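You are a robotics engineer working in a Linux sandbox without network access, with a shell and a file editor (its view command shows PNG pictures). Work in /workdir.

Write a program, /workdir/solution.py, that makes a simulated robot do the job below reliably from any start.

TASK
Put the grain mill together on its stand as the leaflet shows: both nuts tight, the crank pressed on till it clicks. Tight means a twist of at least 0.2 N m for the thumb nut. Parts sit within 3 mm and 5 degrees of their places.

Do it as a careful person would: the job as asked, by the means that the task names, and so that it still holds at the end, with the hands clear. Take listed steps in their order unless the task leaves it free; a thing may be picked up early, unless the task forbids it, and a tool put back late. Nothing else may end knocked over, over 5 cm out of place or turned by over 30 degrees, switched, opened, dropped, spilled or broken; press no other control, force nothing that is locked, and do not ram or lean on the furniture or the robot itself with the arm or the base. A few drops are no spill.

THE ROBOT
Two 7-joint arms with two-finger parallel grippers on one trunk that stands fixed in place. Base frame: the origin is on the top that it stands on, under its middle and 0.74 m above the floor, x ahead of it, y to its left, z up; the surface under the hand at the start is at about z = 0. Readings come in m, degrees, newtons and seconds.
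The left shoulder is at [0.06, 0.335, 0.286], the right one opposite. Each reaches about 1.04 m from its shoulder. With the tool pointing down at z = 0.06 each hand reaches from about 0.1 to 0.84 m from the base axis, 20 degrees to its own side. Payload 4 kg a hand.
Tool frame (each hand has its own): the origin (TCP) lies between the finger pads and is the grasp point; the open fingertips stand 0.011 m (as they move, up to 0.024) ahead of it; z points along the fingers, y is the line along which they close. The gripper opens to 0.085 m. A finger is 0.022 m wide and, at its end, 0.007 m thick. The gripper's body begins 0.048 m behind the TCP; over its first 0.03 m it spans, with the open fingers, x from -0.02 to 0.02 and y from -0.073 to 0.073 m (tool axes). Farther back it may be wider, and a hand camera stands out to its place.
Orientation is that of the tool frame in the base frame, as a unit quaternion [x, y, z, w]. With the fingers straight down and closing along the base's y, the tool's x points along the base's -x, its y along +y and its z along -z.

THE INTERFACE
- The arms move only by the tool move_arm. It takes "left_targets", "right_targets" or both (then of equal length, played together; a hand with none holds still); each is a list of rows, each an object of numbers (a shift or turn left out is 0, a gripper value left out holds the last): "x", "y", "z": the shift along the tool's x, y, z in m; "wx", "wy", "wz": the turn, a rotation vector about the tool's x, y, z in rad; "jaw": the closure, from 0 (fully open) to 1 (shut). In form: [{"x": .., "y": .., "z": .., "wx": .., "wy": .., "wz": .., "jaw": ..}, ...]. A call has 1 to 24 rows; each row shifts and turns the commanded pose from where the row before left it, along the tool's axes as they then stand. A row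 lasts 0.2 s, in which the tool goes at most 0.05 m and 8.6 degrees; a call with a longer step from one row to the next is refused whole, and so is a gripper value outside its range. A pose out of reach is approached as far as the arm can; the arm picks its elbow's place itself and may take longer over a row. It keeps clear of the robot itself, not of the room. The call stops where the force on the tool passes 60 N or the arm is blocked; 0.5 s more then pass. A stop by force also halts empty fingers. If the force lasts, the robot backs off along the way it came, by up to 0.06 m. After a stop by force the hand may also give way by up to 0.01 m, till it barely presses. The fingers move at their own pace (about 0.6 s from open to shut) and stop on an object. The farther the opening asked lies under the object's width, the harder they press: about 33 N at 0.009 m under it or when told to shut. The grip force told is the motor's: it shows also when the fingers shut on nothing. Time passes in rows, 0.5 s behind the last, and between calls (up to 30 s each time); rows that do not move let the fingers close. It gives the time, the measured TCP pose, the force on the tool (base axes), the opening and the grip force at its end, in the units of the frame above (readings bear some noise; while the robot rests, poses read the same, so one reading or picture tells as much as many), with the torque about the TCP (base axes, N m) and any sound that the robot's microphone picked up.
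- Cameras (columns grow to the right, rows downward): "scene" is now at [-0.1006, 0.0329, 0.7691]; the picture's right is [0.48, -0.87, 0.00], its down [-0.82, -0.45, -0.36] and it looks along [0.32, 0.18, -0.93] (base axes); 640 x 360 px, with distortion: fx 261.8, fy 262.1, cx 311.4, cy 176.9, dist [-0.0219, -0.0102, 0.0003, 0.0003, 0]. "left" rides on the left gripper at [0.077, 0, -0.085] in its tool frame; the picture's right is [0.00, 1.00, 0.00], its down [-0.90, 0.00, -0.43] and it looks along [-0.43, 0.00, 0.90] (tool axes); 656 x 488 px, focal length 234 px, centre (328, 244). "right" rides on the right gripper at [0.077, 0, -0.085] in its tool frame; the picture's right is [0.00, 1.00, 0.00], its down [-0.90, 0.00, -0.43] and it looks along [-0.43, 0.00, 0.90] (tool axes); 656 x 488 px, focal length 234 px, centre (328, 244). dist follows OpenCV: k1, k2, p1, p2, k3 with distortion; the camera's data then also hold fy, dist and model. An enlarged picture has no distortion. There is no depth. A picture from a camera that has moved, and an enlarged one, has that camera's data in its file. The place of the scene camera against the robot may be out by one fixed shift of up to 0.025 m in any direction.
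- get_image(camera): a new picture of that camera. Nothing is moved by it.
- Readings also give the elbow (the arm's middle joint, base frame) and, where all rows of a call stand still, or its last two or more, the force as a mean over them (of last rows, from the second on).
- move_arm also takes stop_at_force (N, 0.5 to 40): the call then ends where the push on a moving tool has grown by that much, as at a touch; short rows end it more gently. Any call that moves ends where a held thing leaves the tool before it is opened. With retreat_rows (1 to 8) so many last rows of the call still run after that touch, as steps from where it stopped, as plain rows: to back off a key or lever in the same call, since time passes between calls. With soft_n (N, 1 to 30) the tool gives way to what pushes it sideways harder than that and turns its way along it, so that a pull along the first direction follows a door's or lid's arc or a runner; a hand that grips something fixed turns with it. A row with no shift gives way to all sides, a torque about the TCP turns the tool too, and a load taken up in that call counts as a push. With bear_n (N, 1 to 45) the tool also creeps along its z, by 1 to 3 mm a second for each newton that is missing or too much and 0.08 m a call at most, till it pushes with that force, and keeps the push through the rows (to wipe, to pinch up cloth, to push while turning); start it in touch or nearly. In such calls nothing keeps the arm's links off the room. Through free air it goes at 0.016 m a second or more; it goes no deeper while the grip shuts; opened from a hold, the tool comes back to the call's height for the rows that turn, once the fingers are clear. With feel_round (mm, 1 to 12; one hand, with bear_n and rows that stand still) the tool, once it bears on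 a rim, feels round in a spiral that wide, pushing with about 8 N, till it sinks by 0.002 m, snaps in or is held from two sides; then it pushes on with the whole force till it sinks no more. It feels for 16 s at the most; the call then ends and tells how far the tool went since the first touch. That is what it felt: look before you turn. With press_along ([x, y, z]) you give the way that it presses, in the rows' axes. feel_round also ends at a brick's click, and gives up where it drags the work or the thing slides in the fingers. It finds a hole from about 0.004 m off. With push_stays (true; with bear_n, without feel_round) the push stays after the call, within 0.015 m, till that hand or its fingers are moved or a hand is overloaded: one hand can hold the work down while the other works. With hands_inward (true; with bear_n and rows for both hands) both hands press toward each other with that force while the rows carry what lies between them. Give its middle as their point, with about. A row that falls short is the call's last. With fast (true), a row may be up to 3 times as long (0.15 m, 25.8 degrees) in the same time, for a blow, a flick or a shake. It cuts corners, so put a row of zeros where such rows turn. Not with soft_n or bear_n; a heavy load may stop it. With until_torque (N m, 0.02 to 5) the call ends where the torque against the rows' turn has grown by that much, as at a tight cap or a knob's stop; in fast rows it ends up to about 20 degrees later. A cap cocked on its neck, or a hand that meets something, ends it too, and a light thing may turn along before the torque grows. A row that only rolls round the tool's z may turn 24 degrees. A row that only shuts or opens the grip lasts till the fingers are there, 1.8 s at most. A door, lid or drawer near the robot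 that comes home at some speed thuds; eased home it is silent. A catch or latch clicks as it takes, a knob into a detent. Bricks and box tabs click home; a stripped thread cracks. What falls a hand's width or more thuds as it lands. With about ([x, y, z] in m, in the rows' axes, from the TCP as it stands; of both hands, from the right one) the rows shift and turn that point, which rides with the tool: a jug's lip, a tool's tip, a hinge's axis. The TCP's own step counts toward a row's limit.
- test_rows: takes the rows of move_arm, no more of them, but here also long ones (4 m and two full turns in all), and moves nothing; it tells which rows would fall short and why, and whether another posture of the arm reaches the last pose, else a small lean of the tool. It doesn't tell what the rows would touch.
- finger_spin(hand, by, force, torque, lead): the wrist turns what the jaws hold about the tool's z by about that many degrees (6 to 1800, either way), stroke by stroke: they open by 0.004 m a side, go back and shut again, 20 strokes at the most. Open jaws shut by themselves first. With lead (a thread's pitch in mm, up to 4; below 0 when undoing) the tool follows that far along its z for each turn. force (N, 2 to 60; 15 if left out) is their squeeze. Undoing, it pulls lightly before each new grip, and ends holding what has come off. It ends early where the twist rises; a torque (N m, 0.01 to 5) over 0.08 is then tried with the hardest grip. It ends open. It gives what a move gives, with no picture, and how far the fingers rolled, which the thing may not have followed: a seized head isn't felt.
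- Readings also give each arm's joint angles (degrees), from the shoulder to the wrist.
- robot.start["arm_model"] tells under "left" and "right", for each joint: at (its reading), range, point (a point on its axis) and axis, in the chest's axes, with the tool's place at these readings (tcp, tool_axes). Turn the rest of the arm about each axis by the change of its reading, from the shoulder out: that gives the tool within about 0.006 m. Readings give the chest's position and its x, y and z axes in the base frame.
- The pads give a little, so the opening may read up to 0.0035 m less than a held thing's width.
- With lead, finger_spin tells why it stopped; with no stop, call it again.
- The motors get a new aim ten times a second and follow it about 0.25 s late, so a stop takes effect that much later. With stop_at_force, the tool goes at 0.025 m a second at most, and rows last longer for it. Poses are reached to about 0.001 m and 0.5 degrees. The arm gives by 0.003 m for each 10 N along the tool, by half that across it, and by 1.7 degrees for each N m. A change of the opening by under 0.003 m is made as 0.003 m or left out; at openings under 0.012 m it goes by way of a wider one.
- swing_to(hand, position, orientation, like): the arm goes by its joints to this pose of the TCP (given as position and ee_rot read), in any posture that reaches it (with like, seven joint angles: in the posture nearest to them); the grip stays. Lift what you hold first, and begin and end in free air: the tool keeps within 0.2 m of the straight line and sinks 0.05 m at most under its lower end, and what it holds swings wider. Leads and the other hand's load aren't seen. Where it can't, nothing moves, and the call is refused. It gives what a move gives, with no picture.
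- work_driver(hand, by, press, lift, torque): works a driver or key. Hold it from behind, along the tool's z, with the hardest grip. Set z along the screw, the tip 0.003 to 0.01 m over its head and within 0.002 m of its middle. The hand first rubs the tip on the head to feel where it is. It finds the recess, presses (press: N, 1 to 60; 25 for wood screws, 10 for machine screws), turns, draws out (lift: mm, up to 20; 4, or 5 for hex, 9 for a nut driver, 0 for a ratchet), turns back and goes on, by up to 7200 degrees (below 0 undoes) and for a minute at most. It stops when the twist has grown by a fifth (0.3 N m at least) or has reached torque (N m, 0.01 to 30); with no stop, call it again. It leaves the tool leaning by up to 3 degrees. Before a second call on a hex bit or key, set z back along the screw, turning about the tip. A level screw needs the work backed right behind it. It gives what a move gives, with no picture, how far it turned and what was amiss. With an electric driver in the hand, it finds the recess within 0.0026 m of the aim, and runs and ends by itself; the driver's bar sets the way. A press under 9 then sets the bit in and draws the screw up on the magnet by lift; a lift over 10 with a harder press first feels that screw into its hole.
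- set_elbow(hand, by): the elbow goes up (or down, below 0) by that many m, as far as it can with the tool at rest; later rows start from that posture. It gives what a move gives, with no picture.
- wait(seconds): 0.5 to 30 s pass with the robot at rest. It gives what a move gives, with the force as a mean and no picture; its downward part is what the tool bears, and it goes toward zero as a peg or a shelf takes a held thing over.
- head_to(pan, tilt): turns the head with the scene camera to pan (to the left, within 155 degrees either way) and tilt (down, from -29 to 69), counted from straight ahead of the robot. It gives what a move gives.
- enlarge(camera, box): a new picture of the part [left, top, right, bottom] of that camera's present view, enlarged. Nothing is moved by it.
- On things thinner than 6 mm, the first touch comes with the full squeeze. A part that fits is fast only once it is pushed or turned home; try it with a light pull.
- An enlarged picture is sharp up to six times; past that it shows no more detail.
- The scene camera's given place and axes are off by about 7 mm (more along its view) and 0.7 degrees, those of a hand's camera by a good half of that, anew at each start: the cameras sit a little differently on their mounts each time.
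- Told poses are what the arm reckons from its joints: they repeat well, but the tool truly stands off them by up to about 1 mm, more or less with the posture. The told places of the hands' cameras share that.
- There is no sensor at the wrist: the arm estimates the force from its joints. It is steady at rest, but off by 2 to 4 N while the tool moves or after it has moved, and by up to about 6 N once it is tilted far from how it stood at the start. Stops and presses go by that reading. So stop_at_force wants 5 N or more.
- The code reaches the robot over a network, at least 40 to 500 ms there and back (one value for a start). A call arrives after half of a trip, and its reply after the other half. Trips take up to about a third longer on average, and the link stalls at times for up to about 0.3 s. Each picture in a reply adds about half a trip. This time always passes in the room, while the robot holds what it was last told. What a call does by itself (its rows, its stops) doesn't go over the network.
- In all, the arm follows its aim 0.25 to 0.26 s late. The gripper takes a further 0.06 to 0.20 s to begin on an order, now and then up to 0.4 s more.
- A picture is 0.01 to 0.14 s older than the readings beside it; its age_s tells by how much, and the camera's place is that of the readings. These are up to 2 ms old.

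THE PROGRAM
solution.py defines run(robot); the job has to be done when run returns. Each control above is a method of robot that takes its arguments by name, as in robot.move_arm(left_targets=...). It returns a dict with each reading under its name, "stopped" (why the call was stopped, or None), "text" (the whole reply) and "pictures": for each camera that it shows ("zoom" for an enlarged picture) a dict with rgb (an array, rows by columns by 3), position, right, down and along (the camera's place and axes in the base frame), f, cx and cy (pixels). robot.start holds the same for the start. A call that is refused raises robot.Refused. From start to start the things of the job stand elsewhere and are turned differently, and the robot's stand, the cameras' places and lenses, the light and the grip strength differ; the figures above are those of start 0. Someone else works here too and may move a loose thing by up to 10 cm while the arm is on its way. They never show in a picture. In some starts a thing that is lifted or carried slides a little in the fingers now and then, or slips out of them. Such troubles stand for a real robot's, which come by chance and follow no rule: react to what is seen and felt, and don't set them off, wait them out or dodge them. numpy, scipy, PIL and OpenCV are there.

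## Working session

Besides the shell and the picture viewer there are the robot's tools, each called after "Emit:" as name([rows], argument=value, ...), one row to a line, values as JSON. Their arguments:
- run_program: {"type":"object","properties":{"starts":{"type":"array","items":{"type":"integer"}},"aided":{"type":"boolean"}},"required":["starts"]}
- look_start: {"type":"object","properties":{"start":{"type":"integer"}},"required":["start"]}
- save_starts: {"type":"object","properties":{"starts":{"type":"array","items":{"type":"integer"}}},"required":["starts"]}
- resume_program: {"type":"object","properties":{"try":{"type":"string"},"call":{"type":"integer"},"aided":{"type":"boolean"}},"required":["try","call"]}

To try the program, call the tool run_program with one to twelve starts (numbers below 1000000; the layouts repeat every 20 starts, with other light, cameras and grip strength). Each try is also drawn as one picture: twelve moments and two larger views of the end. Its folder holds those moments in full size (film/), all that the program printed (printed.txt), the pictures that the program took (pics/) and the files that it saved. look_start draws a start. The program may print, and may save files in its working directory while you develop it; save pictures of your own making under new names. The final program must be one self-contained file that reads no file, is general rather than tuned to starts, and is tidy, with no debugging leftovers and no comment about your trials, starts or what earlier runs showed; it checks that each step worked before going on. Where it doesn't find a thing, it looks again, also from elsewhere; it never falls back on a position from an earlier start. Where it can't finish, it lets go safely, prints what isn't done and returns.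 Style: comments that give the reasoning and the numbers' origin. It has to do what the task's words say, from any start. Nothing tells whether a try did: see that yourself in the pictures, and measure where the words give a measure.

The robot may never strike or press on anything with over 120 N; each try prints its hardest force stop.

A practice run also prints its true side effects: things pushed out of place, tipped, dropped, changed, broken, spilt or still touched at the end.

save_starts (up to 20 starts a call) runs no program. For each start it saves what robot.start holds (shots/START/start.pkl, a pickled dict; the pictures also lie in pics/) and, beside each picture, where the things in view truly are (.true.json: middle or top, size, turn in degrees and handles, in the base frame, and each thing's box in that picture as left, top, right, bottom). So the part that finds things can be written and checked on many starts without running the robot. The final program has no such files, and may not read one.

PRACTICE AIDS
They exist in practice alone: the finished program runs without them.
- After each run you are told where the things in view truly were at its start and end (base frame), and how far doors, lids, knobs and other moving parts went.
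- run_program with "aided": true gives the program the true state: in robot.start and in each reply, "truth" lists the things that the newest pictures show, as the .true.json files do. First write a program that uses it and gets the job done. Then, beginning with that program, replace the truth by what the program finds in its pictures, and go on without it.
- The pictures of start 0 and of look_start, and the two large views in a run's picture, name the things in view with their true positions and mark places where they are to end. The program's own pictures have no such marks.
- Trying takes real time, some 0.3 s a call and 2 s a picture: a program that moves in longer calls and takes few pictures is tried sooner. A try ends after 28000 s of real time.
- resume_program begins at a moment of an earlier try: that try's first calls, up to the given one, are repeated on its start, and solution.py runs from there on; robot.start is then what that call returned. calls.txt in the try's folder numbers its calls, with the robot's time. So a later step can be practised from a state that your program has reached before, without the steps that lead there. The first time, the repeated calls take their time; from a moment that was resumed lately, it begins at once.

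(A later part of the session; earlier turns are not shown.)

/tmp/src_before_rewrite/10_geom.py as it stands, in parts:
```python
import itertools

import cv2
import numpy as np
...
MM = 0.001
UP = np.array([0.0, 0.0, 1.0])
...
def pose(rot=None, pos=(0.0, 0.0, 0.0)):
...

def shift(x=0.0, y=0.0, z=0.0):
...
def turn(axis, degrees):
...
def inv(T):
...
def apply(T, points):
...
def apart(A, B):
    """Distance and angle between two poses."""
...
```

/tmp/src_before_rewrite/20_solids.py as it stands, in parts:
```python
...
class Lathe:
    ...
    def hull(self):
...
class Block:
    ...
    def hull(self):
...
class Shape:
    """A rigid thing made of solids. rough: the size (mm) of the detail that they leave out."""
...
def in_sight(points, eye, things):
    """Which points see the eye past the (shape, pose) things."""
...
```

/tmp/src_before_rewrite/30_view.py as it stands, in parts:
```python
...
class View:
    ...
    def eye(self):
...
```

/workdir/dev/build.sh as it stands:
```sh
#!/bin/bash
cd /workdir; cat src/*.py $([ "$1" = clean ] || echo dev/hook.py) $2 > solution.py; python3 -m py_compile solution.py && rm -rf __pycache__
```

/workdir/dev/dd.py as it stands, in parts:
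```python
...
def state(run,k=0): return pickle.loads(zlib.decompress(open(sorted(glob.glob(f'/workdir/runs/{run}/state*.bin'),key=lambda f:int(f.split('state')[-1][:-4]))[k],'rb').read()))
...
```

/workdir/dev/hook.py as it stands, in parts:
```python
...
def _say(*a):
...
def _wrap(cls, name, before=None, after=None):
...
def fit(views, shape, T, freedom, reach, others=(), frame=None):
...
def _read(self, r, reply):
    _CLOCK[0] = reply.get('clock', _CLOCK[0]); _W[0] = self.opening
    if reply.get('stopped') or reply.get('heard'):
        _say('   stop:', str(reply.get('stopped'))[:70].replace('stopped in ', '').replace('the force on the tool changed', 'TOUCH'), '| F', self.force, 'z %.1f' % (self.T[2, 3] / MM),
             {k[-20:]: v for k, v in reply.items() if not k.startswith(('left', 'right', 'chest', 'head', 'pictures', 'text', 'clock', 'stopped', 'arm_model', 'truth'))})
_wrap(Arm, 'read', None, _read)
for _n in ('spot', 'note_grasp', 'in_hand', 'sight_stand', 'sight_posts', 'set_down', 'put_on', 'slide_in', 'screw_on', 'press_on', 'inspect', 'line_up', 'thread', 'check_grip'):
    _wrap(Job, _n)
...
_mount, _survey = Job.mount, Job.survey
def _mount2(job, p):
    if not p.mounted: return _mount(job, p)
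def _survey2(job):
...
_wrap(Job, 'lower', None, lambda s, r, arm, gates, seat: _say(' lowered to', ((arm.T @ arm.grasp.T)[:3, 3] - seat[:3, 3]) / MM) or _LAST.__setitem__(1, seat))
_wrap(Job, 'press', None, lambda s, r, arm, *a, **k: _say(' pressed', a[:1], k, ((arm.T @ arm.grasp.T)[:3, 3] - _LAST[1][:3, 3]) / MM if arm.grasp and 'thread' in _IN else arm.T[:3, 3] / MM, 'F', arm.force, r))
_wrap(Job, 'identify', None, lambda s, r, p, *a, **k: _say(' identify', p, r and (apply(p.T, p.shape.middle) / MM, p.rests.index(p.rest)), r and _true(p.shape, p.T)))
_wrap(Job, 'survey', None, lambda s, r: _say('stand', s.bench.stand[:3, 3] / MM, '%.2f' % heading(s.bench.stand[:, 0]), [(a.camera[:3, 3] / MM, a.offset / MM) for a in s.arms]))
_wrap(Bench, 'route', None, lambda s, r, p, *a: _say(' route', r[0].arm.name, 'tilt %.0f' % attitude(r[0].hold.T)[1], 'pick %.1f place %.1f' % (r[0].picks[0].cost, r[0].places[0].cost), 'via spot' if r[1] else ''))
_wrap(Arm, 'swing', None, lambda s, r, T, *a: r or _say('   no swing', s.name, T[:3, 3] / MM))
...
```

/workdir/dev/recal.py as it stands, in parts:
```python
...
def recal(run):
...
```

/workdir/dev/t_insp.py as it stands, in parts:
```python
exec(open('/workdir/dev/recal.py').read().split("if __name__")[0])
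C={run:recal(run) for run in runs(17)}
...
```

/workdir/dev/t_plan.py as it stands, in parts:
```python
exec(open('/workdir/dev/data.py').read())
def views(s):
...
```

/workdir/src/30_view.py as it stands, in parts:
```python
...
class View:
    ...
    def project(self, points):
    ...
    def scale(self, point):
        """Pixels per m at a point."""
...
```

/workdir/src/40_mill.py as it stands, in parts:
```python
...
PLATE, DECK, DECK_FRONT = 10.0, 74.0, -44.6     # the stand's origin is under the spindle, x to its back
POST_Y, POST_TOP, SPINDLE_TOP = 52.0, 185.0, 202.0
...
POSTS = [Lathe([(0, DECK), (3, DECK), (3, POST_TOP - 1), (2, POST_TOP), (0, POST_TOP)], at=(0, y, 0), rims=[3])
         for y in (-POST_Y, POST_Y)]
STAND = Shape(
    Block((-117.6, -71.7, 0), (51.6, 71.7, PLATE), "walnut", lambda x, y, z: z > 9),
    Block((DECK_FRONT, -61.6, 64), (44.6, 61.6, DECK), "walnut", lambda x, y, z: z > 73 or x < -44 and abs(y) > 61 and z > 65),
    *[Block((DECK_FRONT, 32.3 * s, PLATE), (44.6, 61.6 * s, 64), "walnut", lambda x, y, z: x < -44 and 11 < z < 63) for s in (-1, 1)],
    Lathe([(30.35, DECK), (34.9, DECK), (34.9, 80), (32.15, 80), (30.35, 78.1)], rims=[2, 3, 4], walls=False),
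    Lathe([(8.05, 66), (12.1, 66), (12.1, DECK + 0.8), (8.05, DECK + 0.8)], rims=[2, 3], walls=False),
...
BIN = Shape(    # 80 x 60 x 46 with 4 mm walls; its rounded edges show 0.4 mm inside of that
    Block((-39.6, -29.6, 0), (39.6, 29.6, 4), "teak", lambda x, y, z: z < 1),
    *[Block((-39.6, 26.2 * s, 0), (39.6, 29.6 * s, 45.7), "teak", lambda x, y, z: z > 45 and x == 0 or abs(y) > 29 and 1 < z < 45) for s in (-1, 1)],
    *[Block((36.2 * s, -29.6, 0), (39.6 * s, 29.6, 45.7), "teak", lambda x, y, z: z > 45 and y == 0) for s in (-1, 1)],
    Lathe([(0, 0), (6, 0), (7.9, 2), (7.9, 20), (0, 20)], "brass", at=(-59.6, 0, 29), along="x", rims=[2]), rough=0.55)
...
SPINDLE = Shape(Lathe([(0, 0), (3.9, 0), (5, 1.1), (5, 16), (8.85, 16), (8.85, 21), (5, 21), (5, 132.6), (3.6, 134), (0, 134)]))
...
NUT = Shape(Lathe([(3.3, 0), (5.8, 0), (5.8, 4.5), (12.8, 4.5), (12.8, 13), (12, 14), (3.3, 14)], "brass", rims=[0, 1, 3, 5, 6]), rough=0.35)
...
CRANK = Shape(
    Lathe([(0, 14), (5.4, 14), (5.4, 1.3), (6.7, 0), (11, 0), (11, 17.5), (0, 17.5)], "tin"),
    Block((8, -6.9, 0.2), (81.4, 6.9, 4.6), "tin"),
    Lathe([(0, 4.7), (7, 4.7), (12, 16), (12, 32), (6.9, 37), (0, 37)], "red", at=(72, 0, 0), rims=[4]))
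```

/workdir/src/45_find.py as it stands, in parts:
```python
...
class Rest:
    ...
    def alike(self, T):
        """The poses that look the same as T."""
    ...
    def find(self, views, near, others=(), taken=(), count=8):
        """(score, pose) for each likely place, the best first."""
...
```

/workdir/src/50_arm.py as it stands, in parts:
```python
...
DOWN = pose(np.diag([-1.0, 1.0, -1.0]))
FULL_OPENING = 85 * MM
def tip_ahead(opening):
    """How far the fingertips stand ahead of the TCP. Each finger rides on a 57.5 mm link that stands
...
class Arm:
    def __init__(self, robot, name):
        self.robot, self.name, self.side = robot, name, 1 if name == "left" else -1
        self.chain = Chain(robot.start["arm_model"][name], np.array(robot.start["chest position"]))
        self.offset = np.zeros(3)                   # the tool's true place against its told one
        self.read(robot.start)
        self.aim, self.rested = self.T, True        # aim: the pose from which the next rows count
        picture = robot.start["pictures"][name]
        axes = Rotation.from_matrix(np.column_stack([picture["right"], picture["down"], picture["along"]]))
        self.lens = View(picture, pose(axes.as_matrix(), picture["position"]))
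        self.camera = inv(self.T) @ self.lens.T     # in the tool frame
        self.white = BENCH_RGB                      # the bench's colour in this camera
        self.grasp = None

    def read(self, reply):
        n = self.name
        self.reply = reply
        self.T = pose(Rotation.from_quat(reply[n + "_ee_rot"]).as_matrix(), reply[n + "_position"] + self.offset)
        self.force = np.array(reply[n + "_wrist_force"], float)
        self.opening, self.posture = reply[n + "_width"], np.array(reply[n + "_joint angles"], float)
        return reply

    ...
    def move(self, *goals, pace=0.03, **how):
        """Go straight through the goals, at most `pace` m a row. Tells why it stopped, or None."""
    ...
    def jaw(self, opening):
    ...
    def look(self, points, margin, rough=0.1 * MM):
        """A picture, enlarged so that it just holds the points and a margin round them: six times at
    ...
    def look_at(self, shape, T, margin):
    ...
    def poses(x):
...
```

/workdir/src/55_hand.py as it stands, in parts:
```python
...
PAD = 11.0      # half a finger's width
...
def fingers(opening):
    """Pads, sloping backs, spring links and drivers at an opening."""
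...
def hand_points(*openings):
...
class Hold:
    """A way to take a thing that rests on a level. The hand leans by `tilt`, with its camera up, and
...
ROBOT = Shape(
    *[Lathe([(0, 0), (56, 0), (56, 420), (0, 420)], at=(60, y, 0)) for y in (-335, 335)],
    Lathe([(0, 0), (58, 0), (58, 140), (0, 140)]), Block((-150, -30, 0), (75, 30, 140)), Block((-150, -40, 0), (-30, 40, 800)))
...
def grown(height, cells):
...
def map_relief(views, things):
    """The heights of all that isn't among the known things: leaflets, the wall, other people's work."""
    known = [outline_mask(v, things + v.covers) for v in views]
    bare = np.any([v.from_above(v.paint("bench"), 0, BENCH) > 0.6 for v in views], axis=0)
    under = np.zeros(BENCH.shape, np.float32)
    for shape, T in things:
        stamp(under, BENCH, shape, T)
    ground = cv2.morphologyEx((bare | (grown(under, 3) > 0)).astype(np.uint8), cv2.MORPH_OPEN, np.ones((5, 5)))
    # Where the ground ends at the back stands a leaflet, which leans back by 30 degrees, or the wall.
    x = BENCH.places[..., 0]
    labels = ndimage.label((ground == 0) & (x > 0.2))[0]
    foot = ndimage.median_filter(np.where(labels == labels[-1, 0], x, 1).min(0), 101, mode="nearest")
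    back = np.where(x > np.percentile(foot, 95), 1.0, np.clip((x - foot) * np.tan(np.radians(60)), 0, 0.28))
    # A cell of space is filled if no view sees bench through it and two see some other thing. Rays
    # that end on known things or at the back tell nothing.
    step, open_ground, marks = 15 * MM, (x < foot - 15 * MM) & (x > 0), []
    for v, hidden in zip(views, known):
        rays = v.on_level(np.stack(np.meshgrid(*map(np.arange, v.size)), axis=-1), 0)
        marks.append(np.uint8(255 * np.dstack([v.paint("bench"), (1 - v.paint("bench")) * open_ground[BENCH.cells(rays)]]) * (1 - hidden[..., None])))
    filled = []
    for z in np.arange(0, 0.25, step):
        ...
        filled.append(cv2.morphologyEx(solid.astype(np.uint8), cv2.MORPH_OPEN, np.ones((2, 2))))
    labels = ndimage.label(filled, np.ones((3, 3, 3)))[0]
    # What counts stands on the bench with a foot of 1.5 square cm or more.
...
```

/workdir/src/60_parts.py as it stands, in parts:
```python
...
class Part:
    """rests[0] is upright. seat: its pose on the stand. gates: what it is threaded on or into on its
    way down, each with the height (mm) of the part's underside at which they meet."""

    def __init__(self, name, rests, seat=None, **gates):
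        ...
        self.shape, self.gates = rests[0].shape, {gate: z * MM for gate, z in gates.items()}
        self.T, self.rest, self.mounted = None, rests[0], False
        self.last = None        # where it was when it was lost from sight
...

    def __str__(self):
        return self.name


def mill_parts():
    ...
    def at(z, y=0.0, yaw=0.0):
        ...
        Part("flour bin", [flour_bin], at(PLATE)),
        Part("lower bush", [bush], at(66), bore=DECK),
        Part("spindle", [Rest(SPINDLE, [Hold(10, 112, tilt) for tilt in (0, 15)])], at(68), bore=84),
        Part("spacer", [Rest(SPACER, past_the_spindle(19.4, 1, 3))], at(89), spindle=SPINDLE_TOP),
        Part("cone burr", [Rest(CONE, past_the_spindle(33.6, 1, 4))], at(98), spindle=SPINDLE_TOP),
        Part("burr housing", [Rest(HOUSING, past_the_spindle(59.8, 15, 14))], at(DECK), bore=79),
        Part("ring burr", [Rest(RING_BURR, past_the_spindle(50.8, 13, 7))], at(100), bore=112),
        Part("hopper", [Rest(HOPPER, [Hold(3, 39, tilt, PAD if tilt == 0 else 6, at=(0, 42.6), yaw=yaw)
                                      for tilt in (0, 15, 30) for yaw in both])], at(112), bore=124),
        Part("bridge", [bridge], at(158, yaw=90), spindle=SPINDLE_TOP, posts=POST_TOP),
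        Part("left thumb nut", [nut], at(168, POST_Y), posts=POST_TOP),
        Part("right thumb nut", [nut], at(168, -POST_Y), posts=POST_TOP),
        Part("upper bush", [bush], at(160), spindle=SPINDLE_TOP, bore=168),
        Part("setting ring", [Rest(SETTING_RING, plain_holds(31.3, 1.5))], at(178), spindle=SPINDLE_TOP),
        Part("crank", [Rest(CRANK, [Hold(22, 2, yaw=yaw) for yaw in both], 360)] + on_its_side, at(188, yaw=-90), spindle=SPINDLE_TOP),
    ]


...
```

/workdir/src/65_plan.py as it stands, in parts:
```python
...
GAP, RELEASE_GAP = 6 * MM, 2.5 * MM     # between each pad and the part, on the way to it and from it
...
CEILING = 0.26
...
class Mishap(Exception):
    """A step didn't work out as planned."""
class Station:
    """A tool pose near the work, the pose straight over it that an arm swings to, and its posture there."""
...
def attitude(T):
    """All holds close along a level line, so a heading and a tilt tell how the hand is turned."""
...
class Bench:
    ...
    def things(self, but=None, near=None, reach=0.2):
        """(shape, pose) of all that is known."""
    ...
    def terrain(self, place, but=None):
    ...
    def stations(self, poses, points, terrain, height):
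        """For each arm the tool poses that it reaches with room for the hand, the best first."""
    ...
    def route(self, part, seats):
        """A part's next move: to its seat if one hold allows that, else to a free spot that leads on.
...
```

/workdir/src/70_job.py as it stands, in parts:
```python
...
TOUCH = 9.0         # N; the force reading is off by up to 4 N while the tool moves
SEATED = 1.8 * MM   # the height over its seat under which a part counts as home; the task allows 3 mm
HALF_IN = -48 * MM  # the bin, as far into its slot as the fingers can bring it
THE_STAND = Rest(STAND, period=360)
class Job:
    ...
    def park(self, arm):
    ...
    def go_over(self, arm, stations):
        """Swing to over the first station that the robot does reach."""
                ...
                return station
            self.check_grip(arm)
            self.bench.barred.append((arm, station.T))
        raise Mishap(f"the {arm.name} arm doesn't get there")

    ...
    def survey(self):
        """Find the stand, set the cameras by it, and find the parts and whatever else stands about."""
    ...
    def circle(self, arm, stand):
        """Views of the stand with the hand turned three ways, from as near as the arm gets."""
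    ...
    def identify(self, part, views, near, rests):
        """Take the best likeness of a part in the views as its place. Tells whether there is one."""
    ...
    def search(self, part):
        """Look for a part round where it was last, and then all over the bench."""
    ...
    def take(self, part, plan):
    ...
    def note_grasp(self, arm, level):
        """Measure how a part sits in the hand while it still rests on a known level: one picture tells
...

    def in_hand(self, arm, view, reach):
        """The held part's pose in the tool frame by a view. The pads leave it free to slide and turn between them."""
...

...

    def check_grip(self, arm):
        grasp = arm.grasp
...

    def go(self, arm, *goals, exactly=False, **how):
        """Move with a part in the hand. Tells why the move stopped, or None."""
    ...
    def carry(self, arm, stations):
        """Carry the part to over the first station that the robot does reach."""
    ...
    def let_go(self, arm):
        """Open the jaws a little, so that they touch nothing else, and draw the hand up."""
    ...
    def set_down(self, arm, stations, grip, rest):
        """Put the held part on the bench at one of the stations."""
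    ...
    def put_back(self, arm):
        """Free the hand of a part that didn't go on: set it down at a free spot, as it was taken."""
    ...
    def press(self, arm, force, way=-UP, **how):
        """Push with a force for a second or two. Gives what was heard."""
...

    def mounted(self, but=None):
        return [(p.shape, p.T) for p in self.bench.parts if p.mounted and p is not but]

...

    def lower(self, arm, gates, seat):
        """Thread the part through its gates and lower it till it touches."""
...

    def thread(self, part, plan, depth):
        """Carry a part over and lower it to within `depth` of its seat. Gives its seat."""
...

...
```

```bash
cd /workdir; python3 - <<'E'
import sys; sys.path.insert(0,'/workdir/dev'); from ed import ed
ed('50_arm.py',
"        self.offset = np.zeros(3)                   # the tool's true place against its told one\n",
"        self.offset = np.zeros(3)                   # the tool's true place against its told one\n        self.heard = \"\"\n",
"        self.reply = reply\n","        self.reply, self.heard = reply, self.heard + str(reply.get(\"heard\") or \"\")\n")
ed('10_geom.py',"import itertools\n","import itertools\nimport re\n")
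ed('60_parts.py',
('    """rests[0] is upright.','        self.T, self.rest, self.mounted'),'''    """rests[0] is upright. seat: its pose on the stand. proud: how high over that it stays till it is
    screwed or pressed on. gates: what it is threaded on or into on its way down (the loose spindle, the
    posts or some other fixed thing), each with the height of the part's underside where they meet. In mm."""

    def __init__(self, name, rests, seat=None, proud=0, **gates):
        self.name, self.rests, self.seat, self.proud = name, rests, seat, proud * MM
        self.shape, self.gates = rests[0].shape, {gate: z * MM for gate, z in gates.items()}
''',
"at(66), bore=DECK)","at(66), fixed=DECK + 1)","at(68), bore=84)","at(68), fixed=84)","at(DECK), bore=79)","at(DECK), fixed=80)",
"at(100), bore=112)","at(100), fixed=112)","at(112), bore=124)","at(112), fixed=124)",
"at(168, POST_Y), posts","at(168, POST_Y), proud=6, posts","at(168, -POST_Y), posts","at(168, -POST_Y), proud=6, posts",
"spindle=SPINDLE_TOP, bore=168","spindle=SPINDLE_TOP, fixed=168",
"at(178), spindle=SPINDLE_TOP)","at(178), fixed=SPINDLE_TOP)","at(188, yaw=-90), spindle=SPINDLE_TOP)","at(188, yaw=-90), proud=3, fixed=SPINDLE_TOP)")
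ed('70_job.py',
"SEATED = 1.8 * MM   # the height over its seat under which a part counts as home; the task allows 3 mm\n",
"""# Heights over a seat. By touch they are good to about 0.5 mm, and the task allows 3 mm. A single picture
# can be 4 mm out on a small part.
HOME, SEATED, LOOKS_SEATED = 0.8 * MM, 2.2 * MM, 4.5 * MM
TIGHT = 0.2         # N m, from the task
""",
('    def in_hand(self','    def check_grip'),'''    def in_hand(self, arm, view, reach, others=()):
        """The held part's pose in the tool frame by a view. The pads leave it free to slide and turn between them."""
        grasp = arm.grasp
        T, agreement = fit([view], grasp.part.shape, arm.T @ grasp.seen, (2 * MM, 0.3 * MM, 2 * MM, 0.5, 3, 0.5), reach, others, arm.T @ grasp.pads)
        return inv(arm.T) @ T, agreement

    def gauge(self, arm):
        """Look whether the part has slid in the fingers, and allow for it."""
        grasp, shape = arm.grasp, arm.grasp.part.shape
        arm.rest()
        self.check_grip(arm)
        view = arm.look_at(shape, arm.T @ grasp.seen, 6 * MM)
        seen, agreement = self.in_hand(arm, view, 4 * MM, self.mill())
        before, now = (view.project(apply(arm.T @ T, shape.hull)) for T in (grasp.seen, seen))
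        slid = np.linalg.norm(now - before, axis=1).mean() / view.scale(arm.T[:3, 3])
        if slid > 0.6 * MM:
            grasp.T, grasp.seen = seen @ inv(grasp.seen) @ grasp.T, seen
        return slid, agreement

''',
"""        \"\"\"Push with a force for a second or two. Gives what was heard.\"\"\"""","""        \"\"\"Push with a force for a second or two.\"\"\"""",
"""        self.check_grip(arm)
        return str(arm.reply.get("heard"))
""","""        self.check_grip(arm)
""",
('    def mounted(self','    def lower('),'''    def mill(self, but=None):
        """(shape, pose) of the stand and of the parts on it."""
        return [(STAND, self.bench.stand)] + [(p.shape, p.T) for p in self.bench.parts if p.mounted and p is not but]

    def sight_stand(self, arm):
        """The stand's pose as this camera sees it from here. The arm's own small errors then drop out,
        since the part in the hand is measured from the same place."""
        stand, grasp = self.bench.stand, arm.grasp
        view = arm.look(apply(stand, STAND.solids[1].hull()), 8 * MM)
        return fit([view], STAND, stand, (0.6 * MM, 0.6 * MM, 0, 0, 0, 0.1), 2.5 * MM,
                   self.mill()[1:] + [(grasp.part.shape, arm.T @ grasp.T)], stand @ shift(z=DECK * MM))[0]

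    def sight_spindle(self, arm, stand):
        """How far the spindle's top lies from over its foot. It leans as far as the play in its bush allows."""
        spindle = self.bench.part("spindle")
        upright, top = stand @ spindle.seat, np.array([[0, 0, SPINDLE.size[2]]])
        view = arm.look(apply(upright, top), 16 * MM)
        others = self.mill(spindle)[1:] + [(arm.grasp.part.shape, arm.T @ arm.grasp.T)]
        leans = [(0, 0)] + [(r * np.cos(a), r * np.sin(a)) for r, n in ((1.5, 6), (3, 12)) for a in np.arange(n) * 2 * np.pi / n]
        T, agreement = max((fit([view], SPINDLE, upright @ turn("x", a) @ turn("y", b), (0.4 * MM, 0.4 * MM, 0, 1, 1, 0), 2 * MM, others, upright)
                            for a, b in leans), key=lambda f: f[1])
        return (apply(T, top) - apply(upright, top))[0] * (1, 1, 0) * (agreement > 0.4)

    def sight_posts(self, arm, stand):
        """How far the tops of the posts that the part goes on lie from where they should."""
        part = arm.grasp.part
        posts = [p for p in POSTS if p.T[1, 3] * part.seat[1, 3] >= 0]
        view = arm.look(apply(stand, [p.T[:3, 3] + POST_TOP * MM * UP for p in posts]), 14 * MM)
        T, agreement = fit([view], Shape(*posts), stand, (MM, MM, 0, 0, 0, 0), 3 * MM, self.mill()[1:] + [(part.shape, arm.T @ arm.grasp.T)], stand)
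        return (T[:3, 3] - stand[:3, 3]) * (agreement > 0.4)

    def lookout(self, arm, seat):
        """The nearest pose over its seat at which the held part doesn't hide the top that it goes on first."""
        grasp, part = arm.grasp, arm.grasp.part
        gate, height = next(iter(part.gates.items()))
        if gate == "fixed":
            return shift(z=height + 10 * MM - seat[2, 3]) @ seat
        top = seat[:3, 3] * (1, 1, 0) + height * UP + circle(10, 0, 0, 0).hull()
        top = np.vstack([top, top - 10 * MM * UP])
        facing = turn("z", attitude(seat @ inv(grasp.T))[0])
        hovers = [shift(*apply(facing, (back * MM, side * MM, (SPINDLE_TOP + 10) * MM - seat[2, 3]))) @ seat
                  for back, side in sorted(itertools.product((0, 18, 24, 30, 38), (0, -28, 28)), key=np.linalg.norm)]

        def shown(T):
            tool = T @ inv(grasp.T)
            return in_sight(top, (tool @ arm.camera)[:3, 3], [(part.shape, T), (fingers(arm.opening), tool)]).mean()

        return max(hovers, key=shown)

    def line_up(self, arm, seat):
        """Hold the part over its seat and look. Gives the part's poses at its gates, and its seat as seen from there."""
        grasp, part = arm.grasp, arm.grasp.part
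        tool = self.lookout(arm, seat) @ inv(grasp.T)
        if arm.aim[2, 3] < tool[2, 3]:
            self.go(arm, shift(z=tool[2, 3] - arm.aim[2, 3]) @ arm.aim, tool, pace=10 * MM)
        elif self.go(arm, shift(z=arm.aim[2, 3] - tool[2, 3]) @ tool, tool, pace=5 * MM, stop_at_force=TOUCH):
            raise Mishap(f"the {part} met something on its way down")
        self.gauge(arm)
        seen = self.sight_stand(arm)
        seat, gates = seen @ inv(self.bench.stand) @ seat, []
        for gate, height in part.gates.items():
            off = {"spindle": self.sight_spindle, "posts": self.sight_posts}[gate](arm, seen) if gate != "fixed" else np.zeros(3)
            gates.append(shift(*off + (height - part.seat[2, 3]) * UP) @ seat)
        return gates, seat

''',
('    def thread(self',''),'''    def thread(self, part, plan):
        """Carry a part over, and lower and press it onto its seat. Gives its pose there."""
        arm = plan.arm
        station = self.carry(arm, plan.places)
        for attempt in range(3):
            gates, seat = self.line_up(arm, station.T @ inv(plan.grip))
            self.lower(arm, gates, seat)

            def high():
                return (arm.T @ arm.grasp.T)[2, 3] - seat[2, 3] - part.proud

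            # Bushes sit tight in their bores; a part that stands on a rim is felt into it.
            for force in (12, 20, 30, 42):
                self.press(arm, force, **dict(feel_round=2 + attempt) if force == 20 and high() > SEATED else {})
                at_first_gate = high() + part.proud > gates[0][2, 3] - seat[2, 3] - 1.5 * MM
                # The loose spindle would only follow a hand that feels round on its top.
                if high() < HOME or force > 12 and high() < SEATED or at_first_gate and (force > 12 or "spindle" in part.gates):
                    break
            if high() < SEATED:
                self.gauge(arm)     # the part may have slid up between the pads instead of going down
                if high() < LOOKS_SEATED:
                    return shift(z=part.proud) @ seat
        raise Mishap(f"the {part} stays {high() / MM:.0f} mm over its seat")

    def inspect(self, arm, part, T):
        """Whether a part that was let go on the stand shows at a pose."""
        view = arm.look_at(part.shape, T, 8 * MM)
        seen, agreement = fit([view], part.shape, T, (0.5 * MM, 0.5 * MM, 3 * MM, 1, 1, 1 if part.rests[0].period else 0), 4 * MM, self.mill(part))
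        return agreement > 0.2 and seen[2, 3] - T[2, 3] < LOOKS_SEATED

    def put_on(self, part, plan):
        T = self.thread(part, plan)
        self.let_go(plan.arm)
        if not self.inspect(plan.arm, part, T):
            part.last = T[:3, 3]
            raise Mishap(f"the {part} doesn't show on its seat")
        return T

    def slide_in(self, part, plan):
        """Set the bin down before its slot, and carry it half in."""
        arm, grasp = plan.arm, plan.arm.grasp
        before = shift(x=-90 * MM - HALF_IN)      # its back end then lies 5 mm short of the slot
        self.carry(arm, [Station(s.cost, self.bench.stand @ before @ inv(self.bench.stand) @ s.T, s.above, s.posture) for s in plan.places])
        seat = self.bench.stand @ part.seat
        half_in = seat @ shift(x=HALF_IN)
        self.gauge(arm)
        self.go(arm, half_in @ before @ shift(z=10 * MM) @ inv(grasp.T), pace=10 * MM)
        self.go(arm, half_in @ before @ shift(z=-3 * MM) @ inv(grasp.T), pace=2 * MM, stop_at_force=TOUCH)
        # Let it settle level on the plate, whatever it did in the fingers.
        self.press(arm, 6)
        arm.jaw(arm.opening + 2 * RELEASE_GAP)
        arm.jaw(0)
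        self.check_grip(arm)
        grasp.T = inv(arm.T) @ shift(*((arm.T @ grasp.T)[:3, 3] - seat[:3, 3])) @ seat
        self.note_grasp(arm, seat[2, 3])
        grip = inv(grasp.T)
        self.go(arm, half_in @ before @ shift(z=2.5 * MM) @ grip, exactly=True)
        if self.go(arm, half_in @ shift(z=2.5 * MM) @ grip, pace=4 * MM, stop_at_force=TOUCH):
            self.go(arm, half_in @ before @ shift(z=2.5 * MM) @ grip)
            raise Mishap("the bin caught in its slot")
        self.go(arm, half_in @ shift(z=-0.5 * MM) @ grip, pace=2 * MM, stop_at_force=TOUCH)
        self.let_go(arm)
        return half_in

    # ---- making parts fast

    def approach(self, part, poses, *openings):
        """Bring an empty hand over the handiest of the tool poses at a part. Gives the arm and that pose."""
        found = self.bench.stations(poses, hand_points(*openings), self.bench.terrain(poses[0][:3, 3], part), CEILING + 0.025)
        ranked = sorted(((s.cost + np.abs(s.posture - arm.posture).max() / 70, arm, s) for arm in found for s in found[arm]), key=lambda r: r[0])
        if not ranked:
            raise Mishap(f"no hand has room at the {part}")
        arm = ranked[0][1]
        station = self.go_over(arm, [s for _, a, s in ranked if a is arm])
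        arm.jaw(openings[-1])
        return arm, station.T

    def push_home(self, part):
        """Push the bin to the end of its slot, with the side of the shut fingers on its knob."""
        seat = self.bench.stand @ part.seat
        home = seat @ shift(BIN.hull[:, 0].min() - PAD * MM, 0, 20 * MM + tip_ahead(0))
        start = home @ shift(x=(inv(seat) @ part.T)[0, 3] - 10 * MM)
        arm, T = self.approach(part, [start @ turn("z", yaw) @ DOWN @ turn("y", tilt) for yaw in (0, 180) for tilt in (0,)], 0)
        way, home = seat[:3, 0], home @ inv(start) @ T
        arm.move(shift(z=0.06) @ T)
        if arm.move(T, pace=5 * MM, stop_at_force=TOUCH):
            raise Mishap("the hand met something on its way to the bin's knob")
        arm.move(shift(*-8 * MM * way) @ home, pace=4 * MM, stop_at_force=TOUCH) or arm.move(shift(*3 * MM * way) @ home, pace=1.5 * MM, stop_at_force=TOUCH)
        for force in (10, 20, 30):
            self.press(arm, force, way)
            short = (home - arm.T)[:3, 3] @ way
            if short < SEATED:
                break
        part.T = seat @ shift(x=-short)
        arm.move(shift(*-8 * MM * way) @ arm.aim, shift(*0.05 * UP - 8 * MM * way) @ arm.aim)
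        if abs(short) > SEATED:
            raise Mishap(f"the bin stands {short / MM:.0f} mm short of its place")

    def tighten(self, part):
        """Spin a thumb nut down its post till it is tight."""
        seat = self.bench.stand @ part.seat
        # The tips keep 8 mm over the bridge: enough pad on the nut, and the links pass over the spindle.
        hold = Hold(25.6, 8)
        arm, T = self.approach(part, [T @ hold.T for T in part.rest.alike(seat)], hold.width + 2 * GAP)
        arm.move(shift(z=25 * MM) @ T)
        seen, agreement = fit([arm.look_at(NUT, part.T, 5 * MM)], NUT, part.T, (MM, MM, 0, 0, 0, 0), 2 * MM, self.mill(part))
        place = T[:3, 3] + (seen - seat)[:3, 3] * (1, 1, 0) * (agreement > 0.3)
        twist = 0
        for _ in range(6):      # a call gives about 2.5 of the nut's 6 turns
            if arm.move(pose(arm.aim[:3, :3], place), pace=4 * MM, stop_at_force=TOUCH):
                raise Mishap(f"the hand met something on its way to the {part}")
            stopped = arm.read(self.robot.finger_spin(hand=arm.name, by=1800, force=15, torque=0.35, lead=1.0))["stopped"]
            arm.aim, arm.rested = arm.T, False
            if stopped:
                told = re.search(r"([\\d.]+) N m", stopped)
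                twist = float(told[1]) if told else 0.35 * ("torque asked for" in stopped)
                break
        arm.move(shift(z=45 * MM) @ arm.aim)
        if not self.inspect(arm, part, seat):
            raise Mishap(f"the {part} isn't down on the bridge")
        part.T = seat
        if twist < 1.2 * TIGHT:
            raise Mishap(f"the {part} isn't tight")

    def click_on(self, part):
        """Press the crank's hub down with the shut fingers till it clicks."""
        seat = self.bench.stand @ part.seat
        home = seat @ shift(z=CRANK.solids[0].profile[-1, 1] + tip_ahead(0))
        arm, T = self.approach(part, [home @ turn("z", yaw) @ DOWN for yaw in range(0, 360, 30)], 0)
        arm.move(shift(z=15 * MM) @ T)
        arm.move(shift(z=-3 * MM) @ T, pace=2 * MM, stop_at_force=TOUCH)
        for force in (15, 30, 38, 45):
            self.press(arm, force)
            clicked = any(re.search("snap|click", a.heard) for a in self.arms)
            high = arm.T[2, 3] - T[2, 3]
            if clicked and high < SEATED:
                break
        arm.move(shift(z=45 * MM) @ T)
        arm.jaw(FULL_OPENING)
        if not (clicked and high < SEATED and self.inspect(arm, part, seat)):
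            raise Mishap("the crank hasn't clicked home")
        part.T = seat

    # ---- the steps

    def bring(self, part):
        """Move a part onto the stand, or one step nearer to that."""
        for arm in self.arms:
            arm.heard = ""
            if arm.grasp:
                self.put_back(arm)
        if part.T is None:
            self.search(part)
        seat = self.bench.stand @ part.seat @ shift(x=0 if part.gates else HALF_IN)
        plan, rest = self.bench.route(part, part.rests[0].alike(seat))
        self.take(part, plan)
        if rest:
            self.set_down(plan.arm, plan.places, plan.grip, rest)
        else:
            part.T = self.put_on(part, plan) if part.gates else self.slide_in(part, plan)
            part.mounted = True

    def mount(self, part):
        make_fast = {BIN: self.push_home, NUT: self.tighten, CRANK: self.click_on}.get(part.shape)
        for _ in range(12):
            try:
                if not part.mounted:
                    self.bring(part)
                if part.mounted:
                    return make_fast and make_fast(part)
            except Mishap as mishap:
                print(f"Trying anew: {mishap}.")
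        raise Mishap(f"the {part} isn't on")

    def assemble(self):
        for part in self.bench.parts:
            self.mount(part)
            if part.name == "right thumb nut":
                # The second nut draws the bridge level, which may ease the first.
                self.mount(self.bench.part("left thumb nut"))


def run(robot):
    job = Job(robot)
    try:
        job.survey()
        job.assemble()
    except Mishap as mishap:
        print(f"Not done: {mishap}.")
    for arm in job.arms:
        job.park(arm)
''',
'[start @ turn("z", yaw) @ DOWN @ turn("y", tilt) for yaw in (0, 180) for tilt in (0,)]','[start @ turn("z", yaw) @ DOWN for yaw in (0, 180)]')
ed('dev/hook.py',"'set_down', 'put_on', 'slide_in', 'screw_on', 'press_on', 'inspect'","'set_down', 'put_on', 'slide_in', 'tighten', 'click_on', 'push_home', 'inspect'",
"    if not p.mounted: return _mount(job, p)","    if not (_RESUME and p.mounted): return _mount(job, p)",
"'F', arm.force, r))","'F', arm.force))",
"    if reply.get('stopped') or reply.get('heard'):","    if reply.get('stopped') or reply.get('heard') or 'strokes' in reply:",
"_wrap(Bench, 'route'","_wrap(Job, 'approach', None, lambda s, r, *a: _say(' approach', r[0].name, r[1][:3, 3] / MM))\n_wrap(Bench, 'route'")
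E
cat dev/t_plan.py | head -30; dev/build.sh
```

```text
exec(open('/workdir/dev/data.py').read())
def views(s):
    log=survey(s); V=[]
    for h in ('left','right'):
        b=np.median(np.vstack([e['zoom']['rgb'][::4,::4].reshape(-1,3) for e in log if e['hand']==h and e['T'][0,3]<0.4]),0)
        for e in log:
            if e['hand']==h:
                v=View(e['zoom'],told(e['zoom']),b); v.covers=[(fingers(e['w']),e['T'])]; V.append(v)
    return V
class R: pass
def world(s):
    r=R(); r.start=pickle.load(open(f'/workdir/shots/{s}/start.pkl','rb'))
    B=Bench([Arm(r,'left'),Arm(r,'right')]); TR=truth(s); used=[]
    for p in B.parts+[B.holder]:
        t=[t for t in TR if p.name.endswith(t['name']) and t not in used and not(t['name']=='spindle' and p is B.holder)]
        if not t and p is B.holder: p.T=B.part('spindle').T@inv(IN_HOLDER); continue
        used.append(t[0]); p.T=true_pose(t[0])
        if p.name=='crank':
            p.rest=min(p.rests[1:],key=lambda r:np.linalg.norm(r.T[2,:3]-p.T[2,:3]))
            m=apply(p.T,p.shape.middle); p.T=shift(*m[:2])@turn('z',heading(p.T[:,0]))@p.rest.poses[0]
    f=f'/tmp/world{s}.pkl'
    if not os.path.exists(f):
        V=views(s); B.stand=Rest(STAND,period=360).find(V,np.array([0.35,0]),count=3)[0][1]
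        pickle.dump((B.stand,map_relief(V,B.things()+[(ROBOT,np.eye(4))])),open(f,'wb'))
    B.stand,B.relief=pickle.load(open(f,'rb'))
    return B
if __name__=='__main__':
  for s in map(int,sys.argv[1:]):
    B=world(s); line=f'{s}:'; t0=time.time()
    for p in B.parts:
```

```bash
cd /workdir; python3 - <<'E'
import sys; sys.path.insert(0,'/workdir/dev'); from ed import ed
ed('70_job.py',"        twist = 0\n","        torque = 0\n","twist = float(told[1])","torque = float(told[1])","if twist < 1.2","if torque < 1.2")
E
cat > dev/t_survey.py <<'E'
exec(open('/workdir/dev/recal.py').read().split("if __name__")[0])
import resource
def mb(): return resource.getrusage(resource.RUSAGE_SELF).ru_maxrss//1024
def world(run,verbose=True):
    arms,stand,view,L=recal(run); job=Job.__new__(Job); job.arms=list(arms.values()); b=job.bench=Bench(job.arms); b.stand=stand
    ov=[view(i) for i in list(range(1,7))+list(range(8,14))]
    f=THE_STAND.find(ov,np.array([0.35,0]),count=3)
    for part in sorted(b.parts+[b.holder],key=lambda p:-p.shape.size.prod()):
        if part.name!='spindle': job.identify(part,ov,stand[:3,3],part.rests[1:3] if part.name=='crank' else part.rests[:1])
    m1=mb(); b.relief=map_relief(ov,b.things()+[(ROBOT,np.eye(4))])
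    old=state(run)['parts']
    if verbose: print(run,'stand %.2f'%f[0][0],[None if p.T is None else round(apart(p.T,o[0])[0]/MM) for p,o in zip(b.parts,old)],m1,mb())
    return job
if __name__=='__main__':
  print(mb())
  for run in sys.argv[1:]:
    t=time.time(); job=world(run); b=job.bench; p=b.parts[3]; b.route(p,p.rests[0].alike(b.stand@p.seat)); print(mb(),time.time()-t)
E
export OMP_NUM_THREADS=1; python3 dev/t_survey.py 017_start0 017_start5; dev/build.sh
```

```text
98
017_start0 stand 0.71 [0, 0, 0, 1, 1, 1, 0, 0, 1, 0, 1, 1, 0, 0] 232 438
438 31.135822057724
017_start5 stand 0.77 [1, 1, 1, 1, 1, 1, 0, 1, 1, 1, 1, 0, 1, 0] 438 441
441 30.40242648124695
```

```bash
cd /workdir; python3 - <<'E'
import sys; sys.path.insert(0,'/workdir/dev'); from ed import ed
ed('55_hand.py',("    labels = ndimage.label(filled",""),'''    labels, count = ndimage.label(filled, np.ones((3, 3, 3)))
    # What counts stands on the bench with a foot of 1.5 square cm or more.
    standing = np.bincount(labels[0][labels[0] > 0], minlength=count + 1) > 36
    for n, layer in enumerate(labels):
        back = np.maximum(back, standing[layer] * step * (n + 1))
    return grown(back.astype(np.float32), 1)


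''')
E
export OMP_NUM_THREADS=1; python3 dev/t_survey.py 017_start0; dev/build.sh; free -m
```

```text
99
017_start0 stand 0.71 [0, 0, 0, 1, 1, 1, 0, 0, 1, 0, 1, 1, 0, 0] 227 296
296 30.936505794525146
               total        used        free      shared  buff/cache   available
Mem:            3984         387        3454          13         368        3596
Swap:              0           0           0
```

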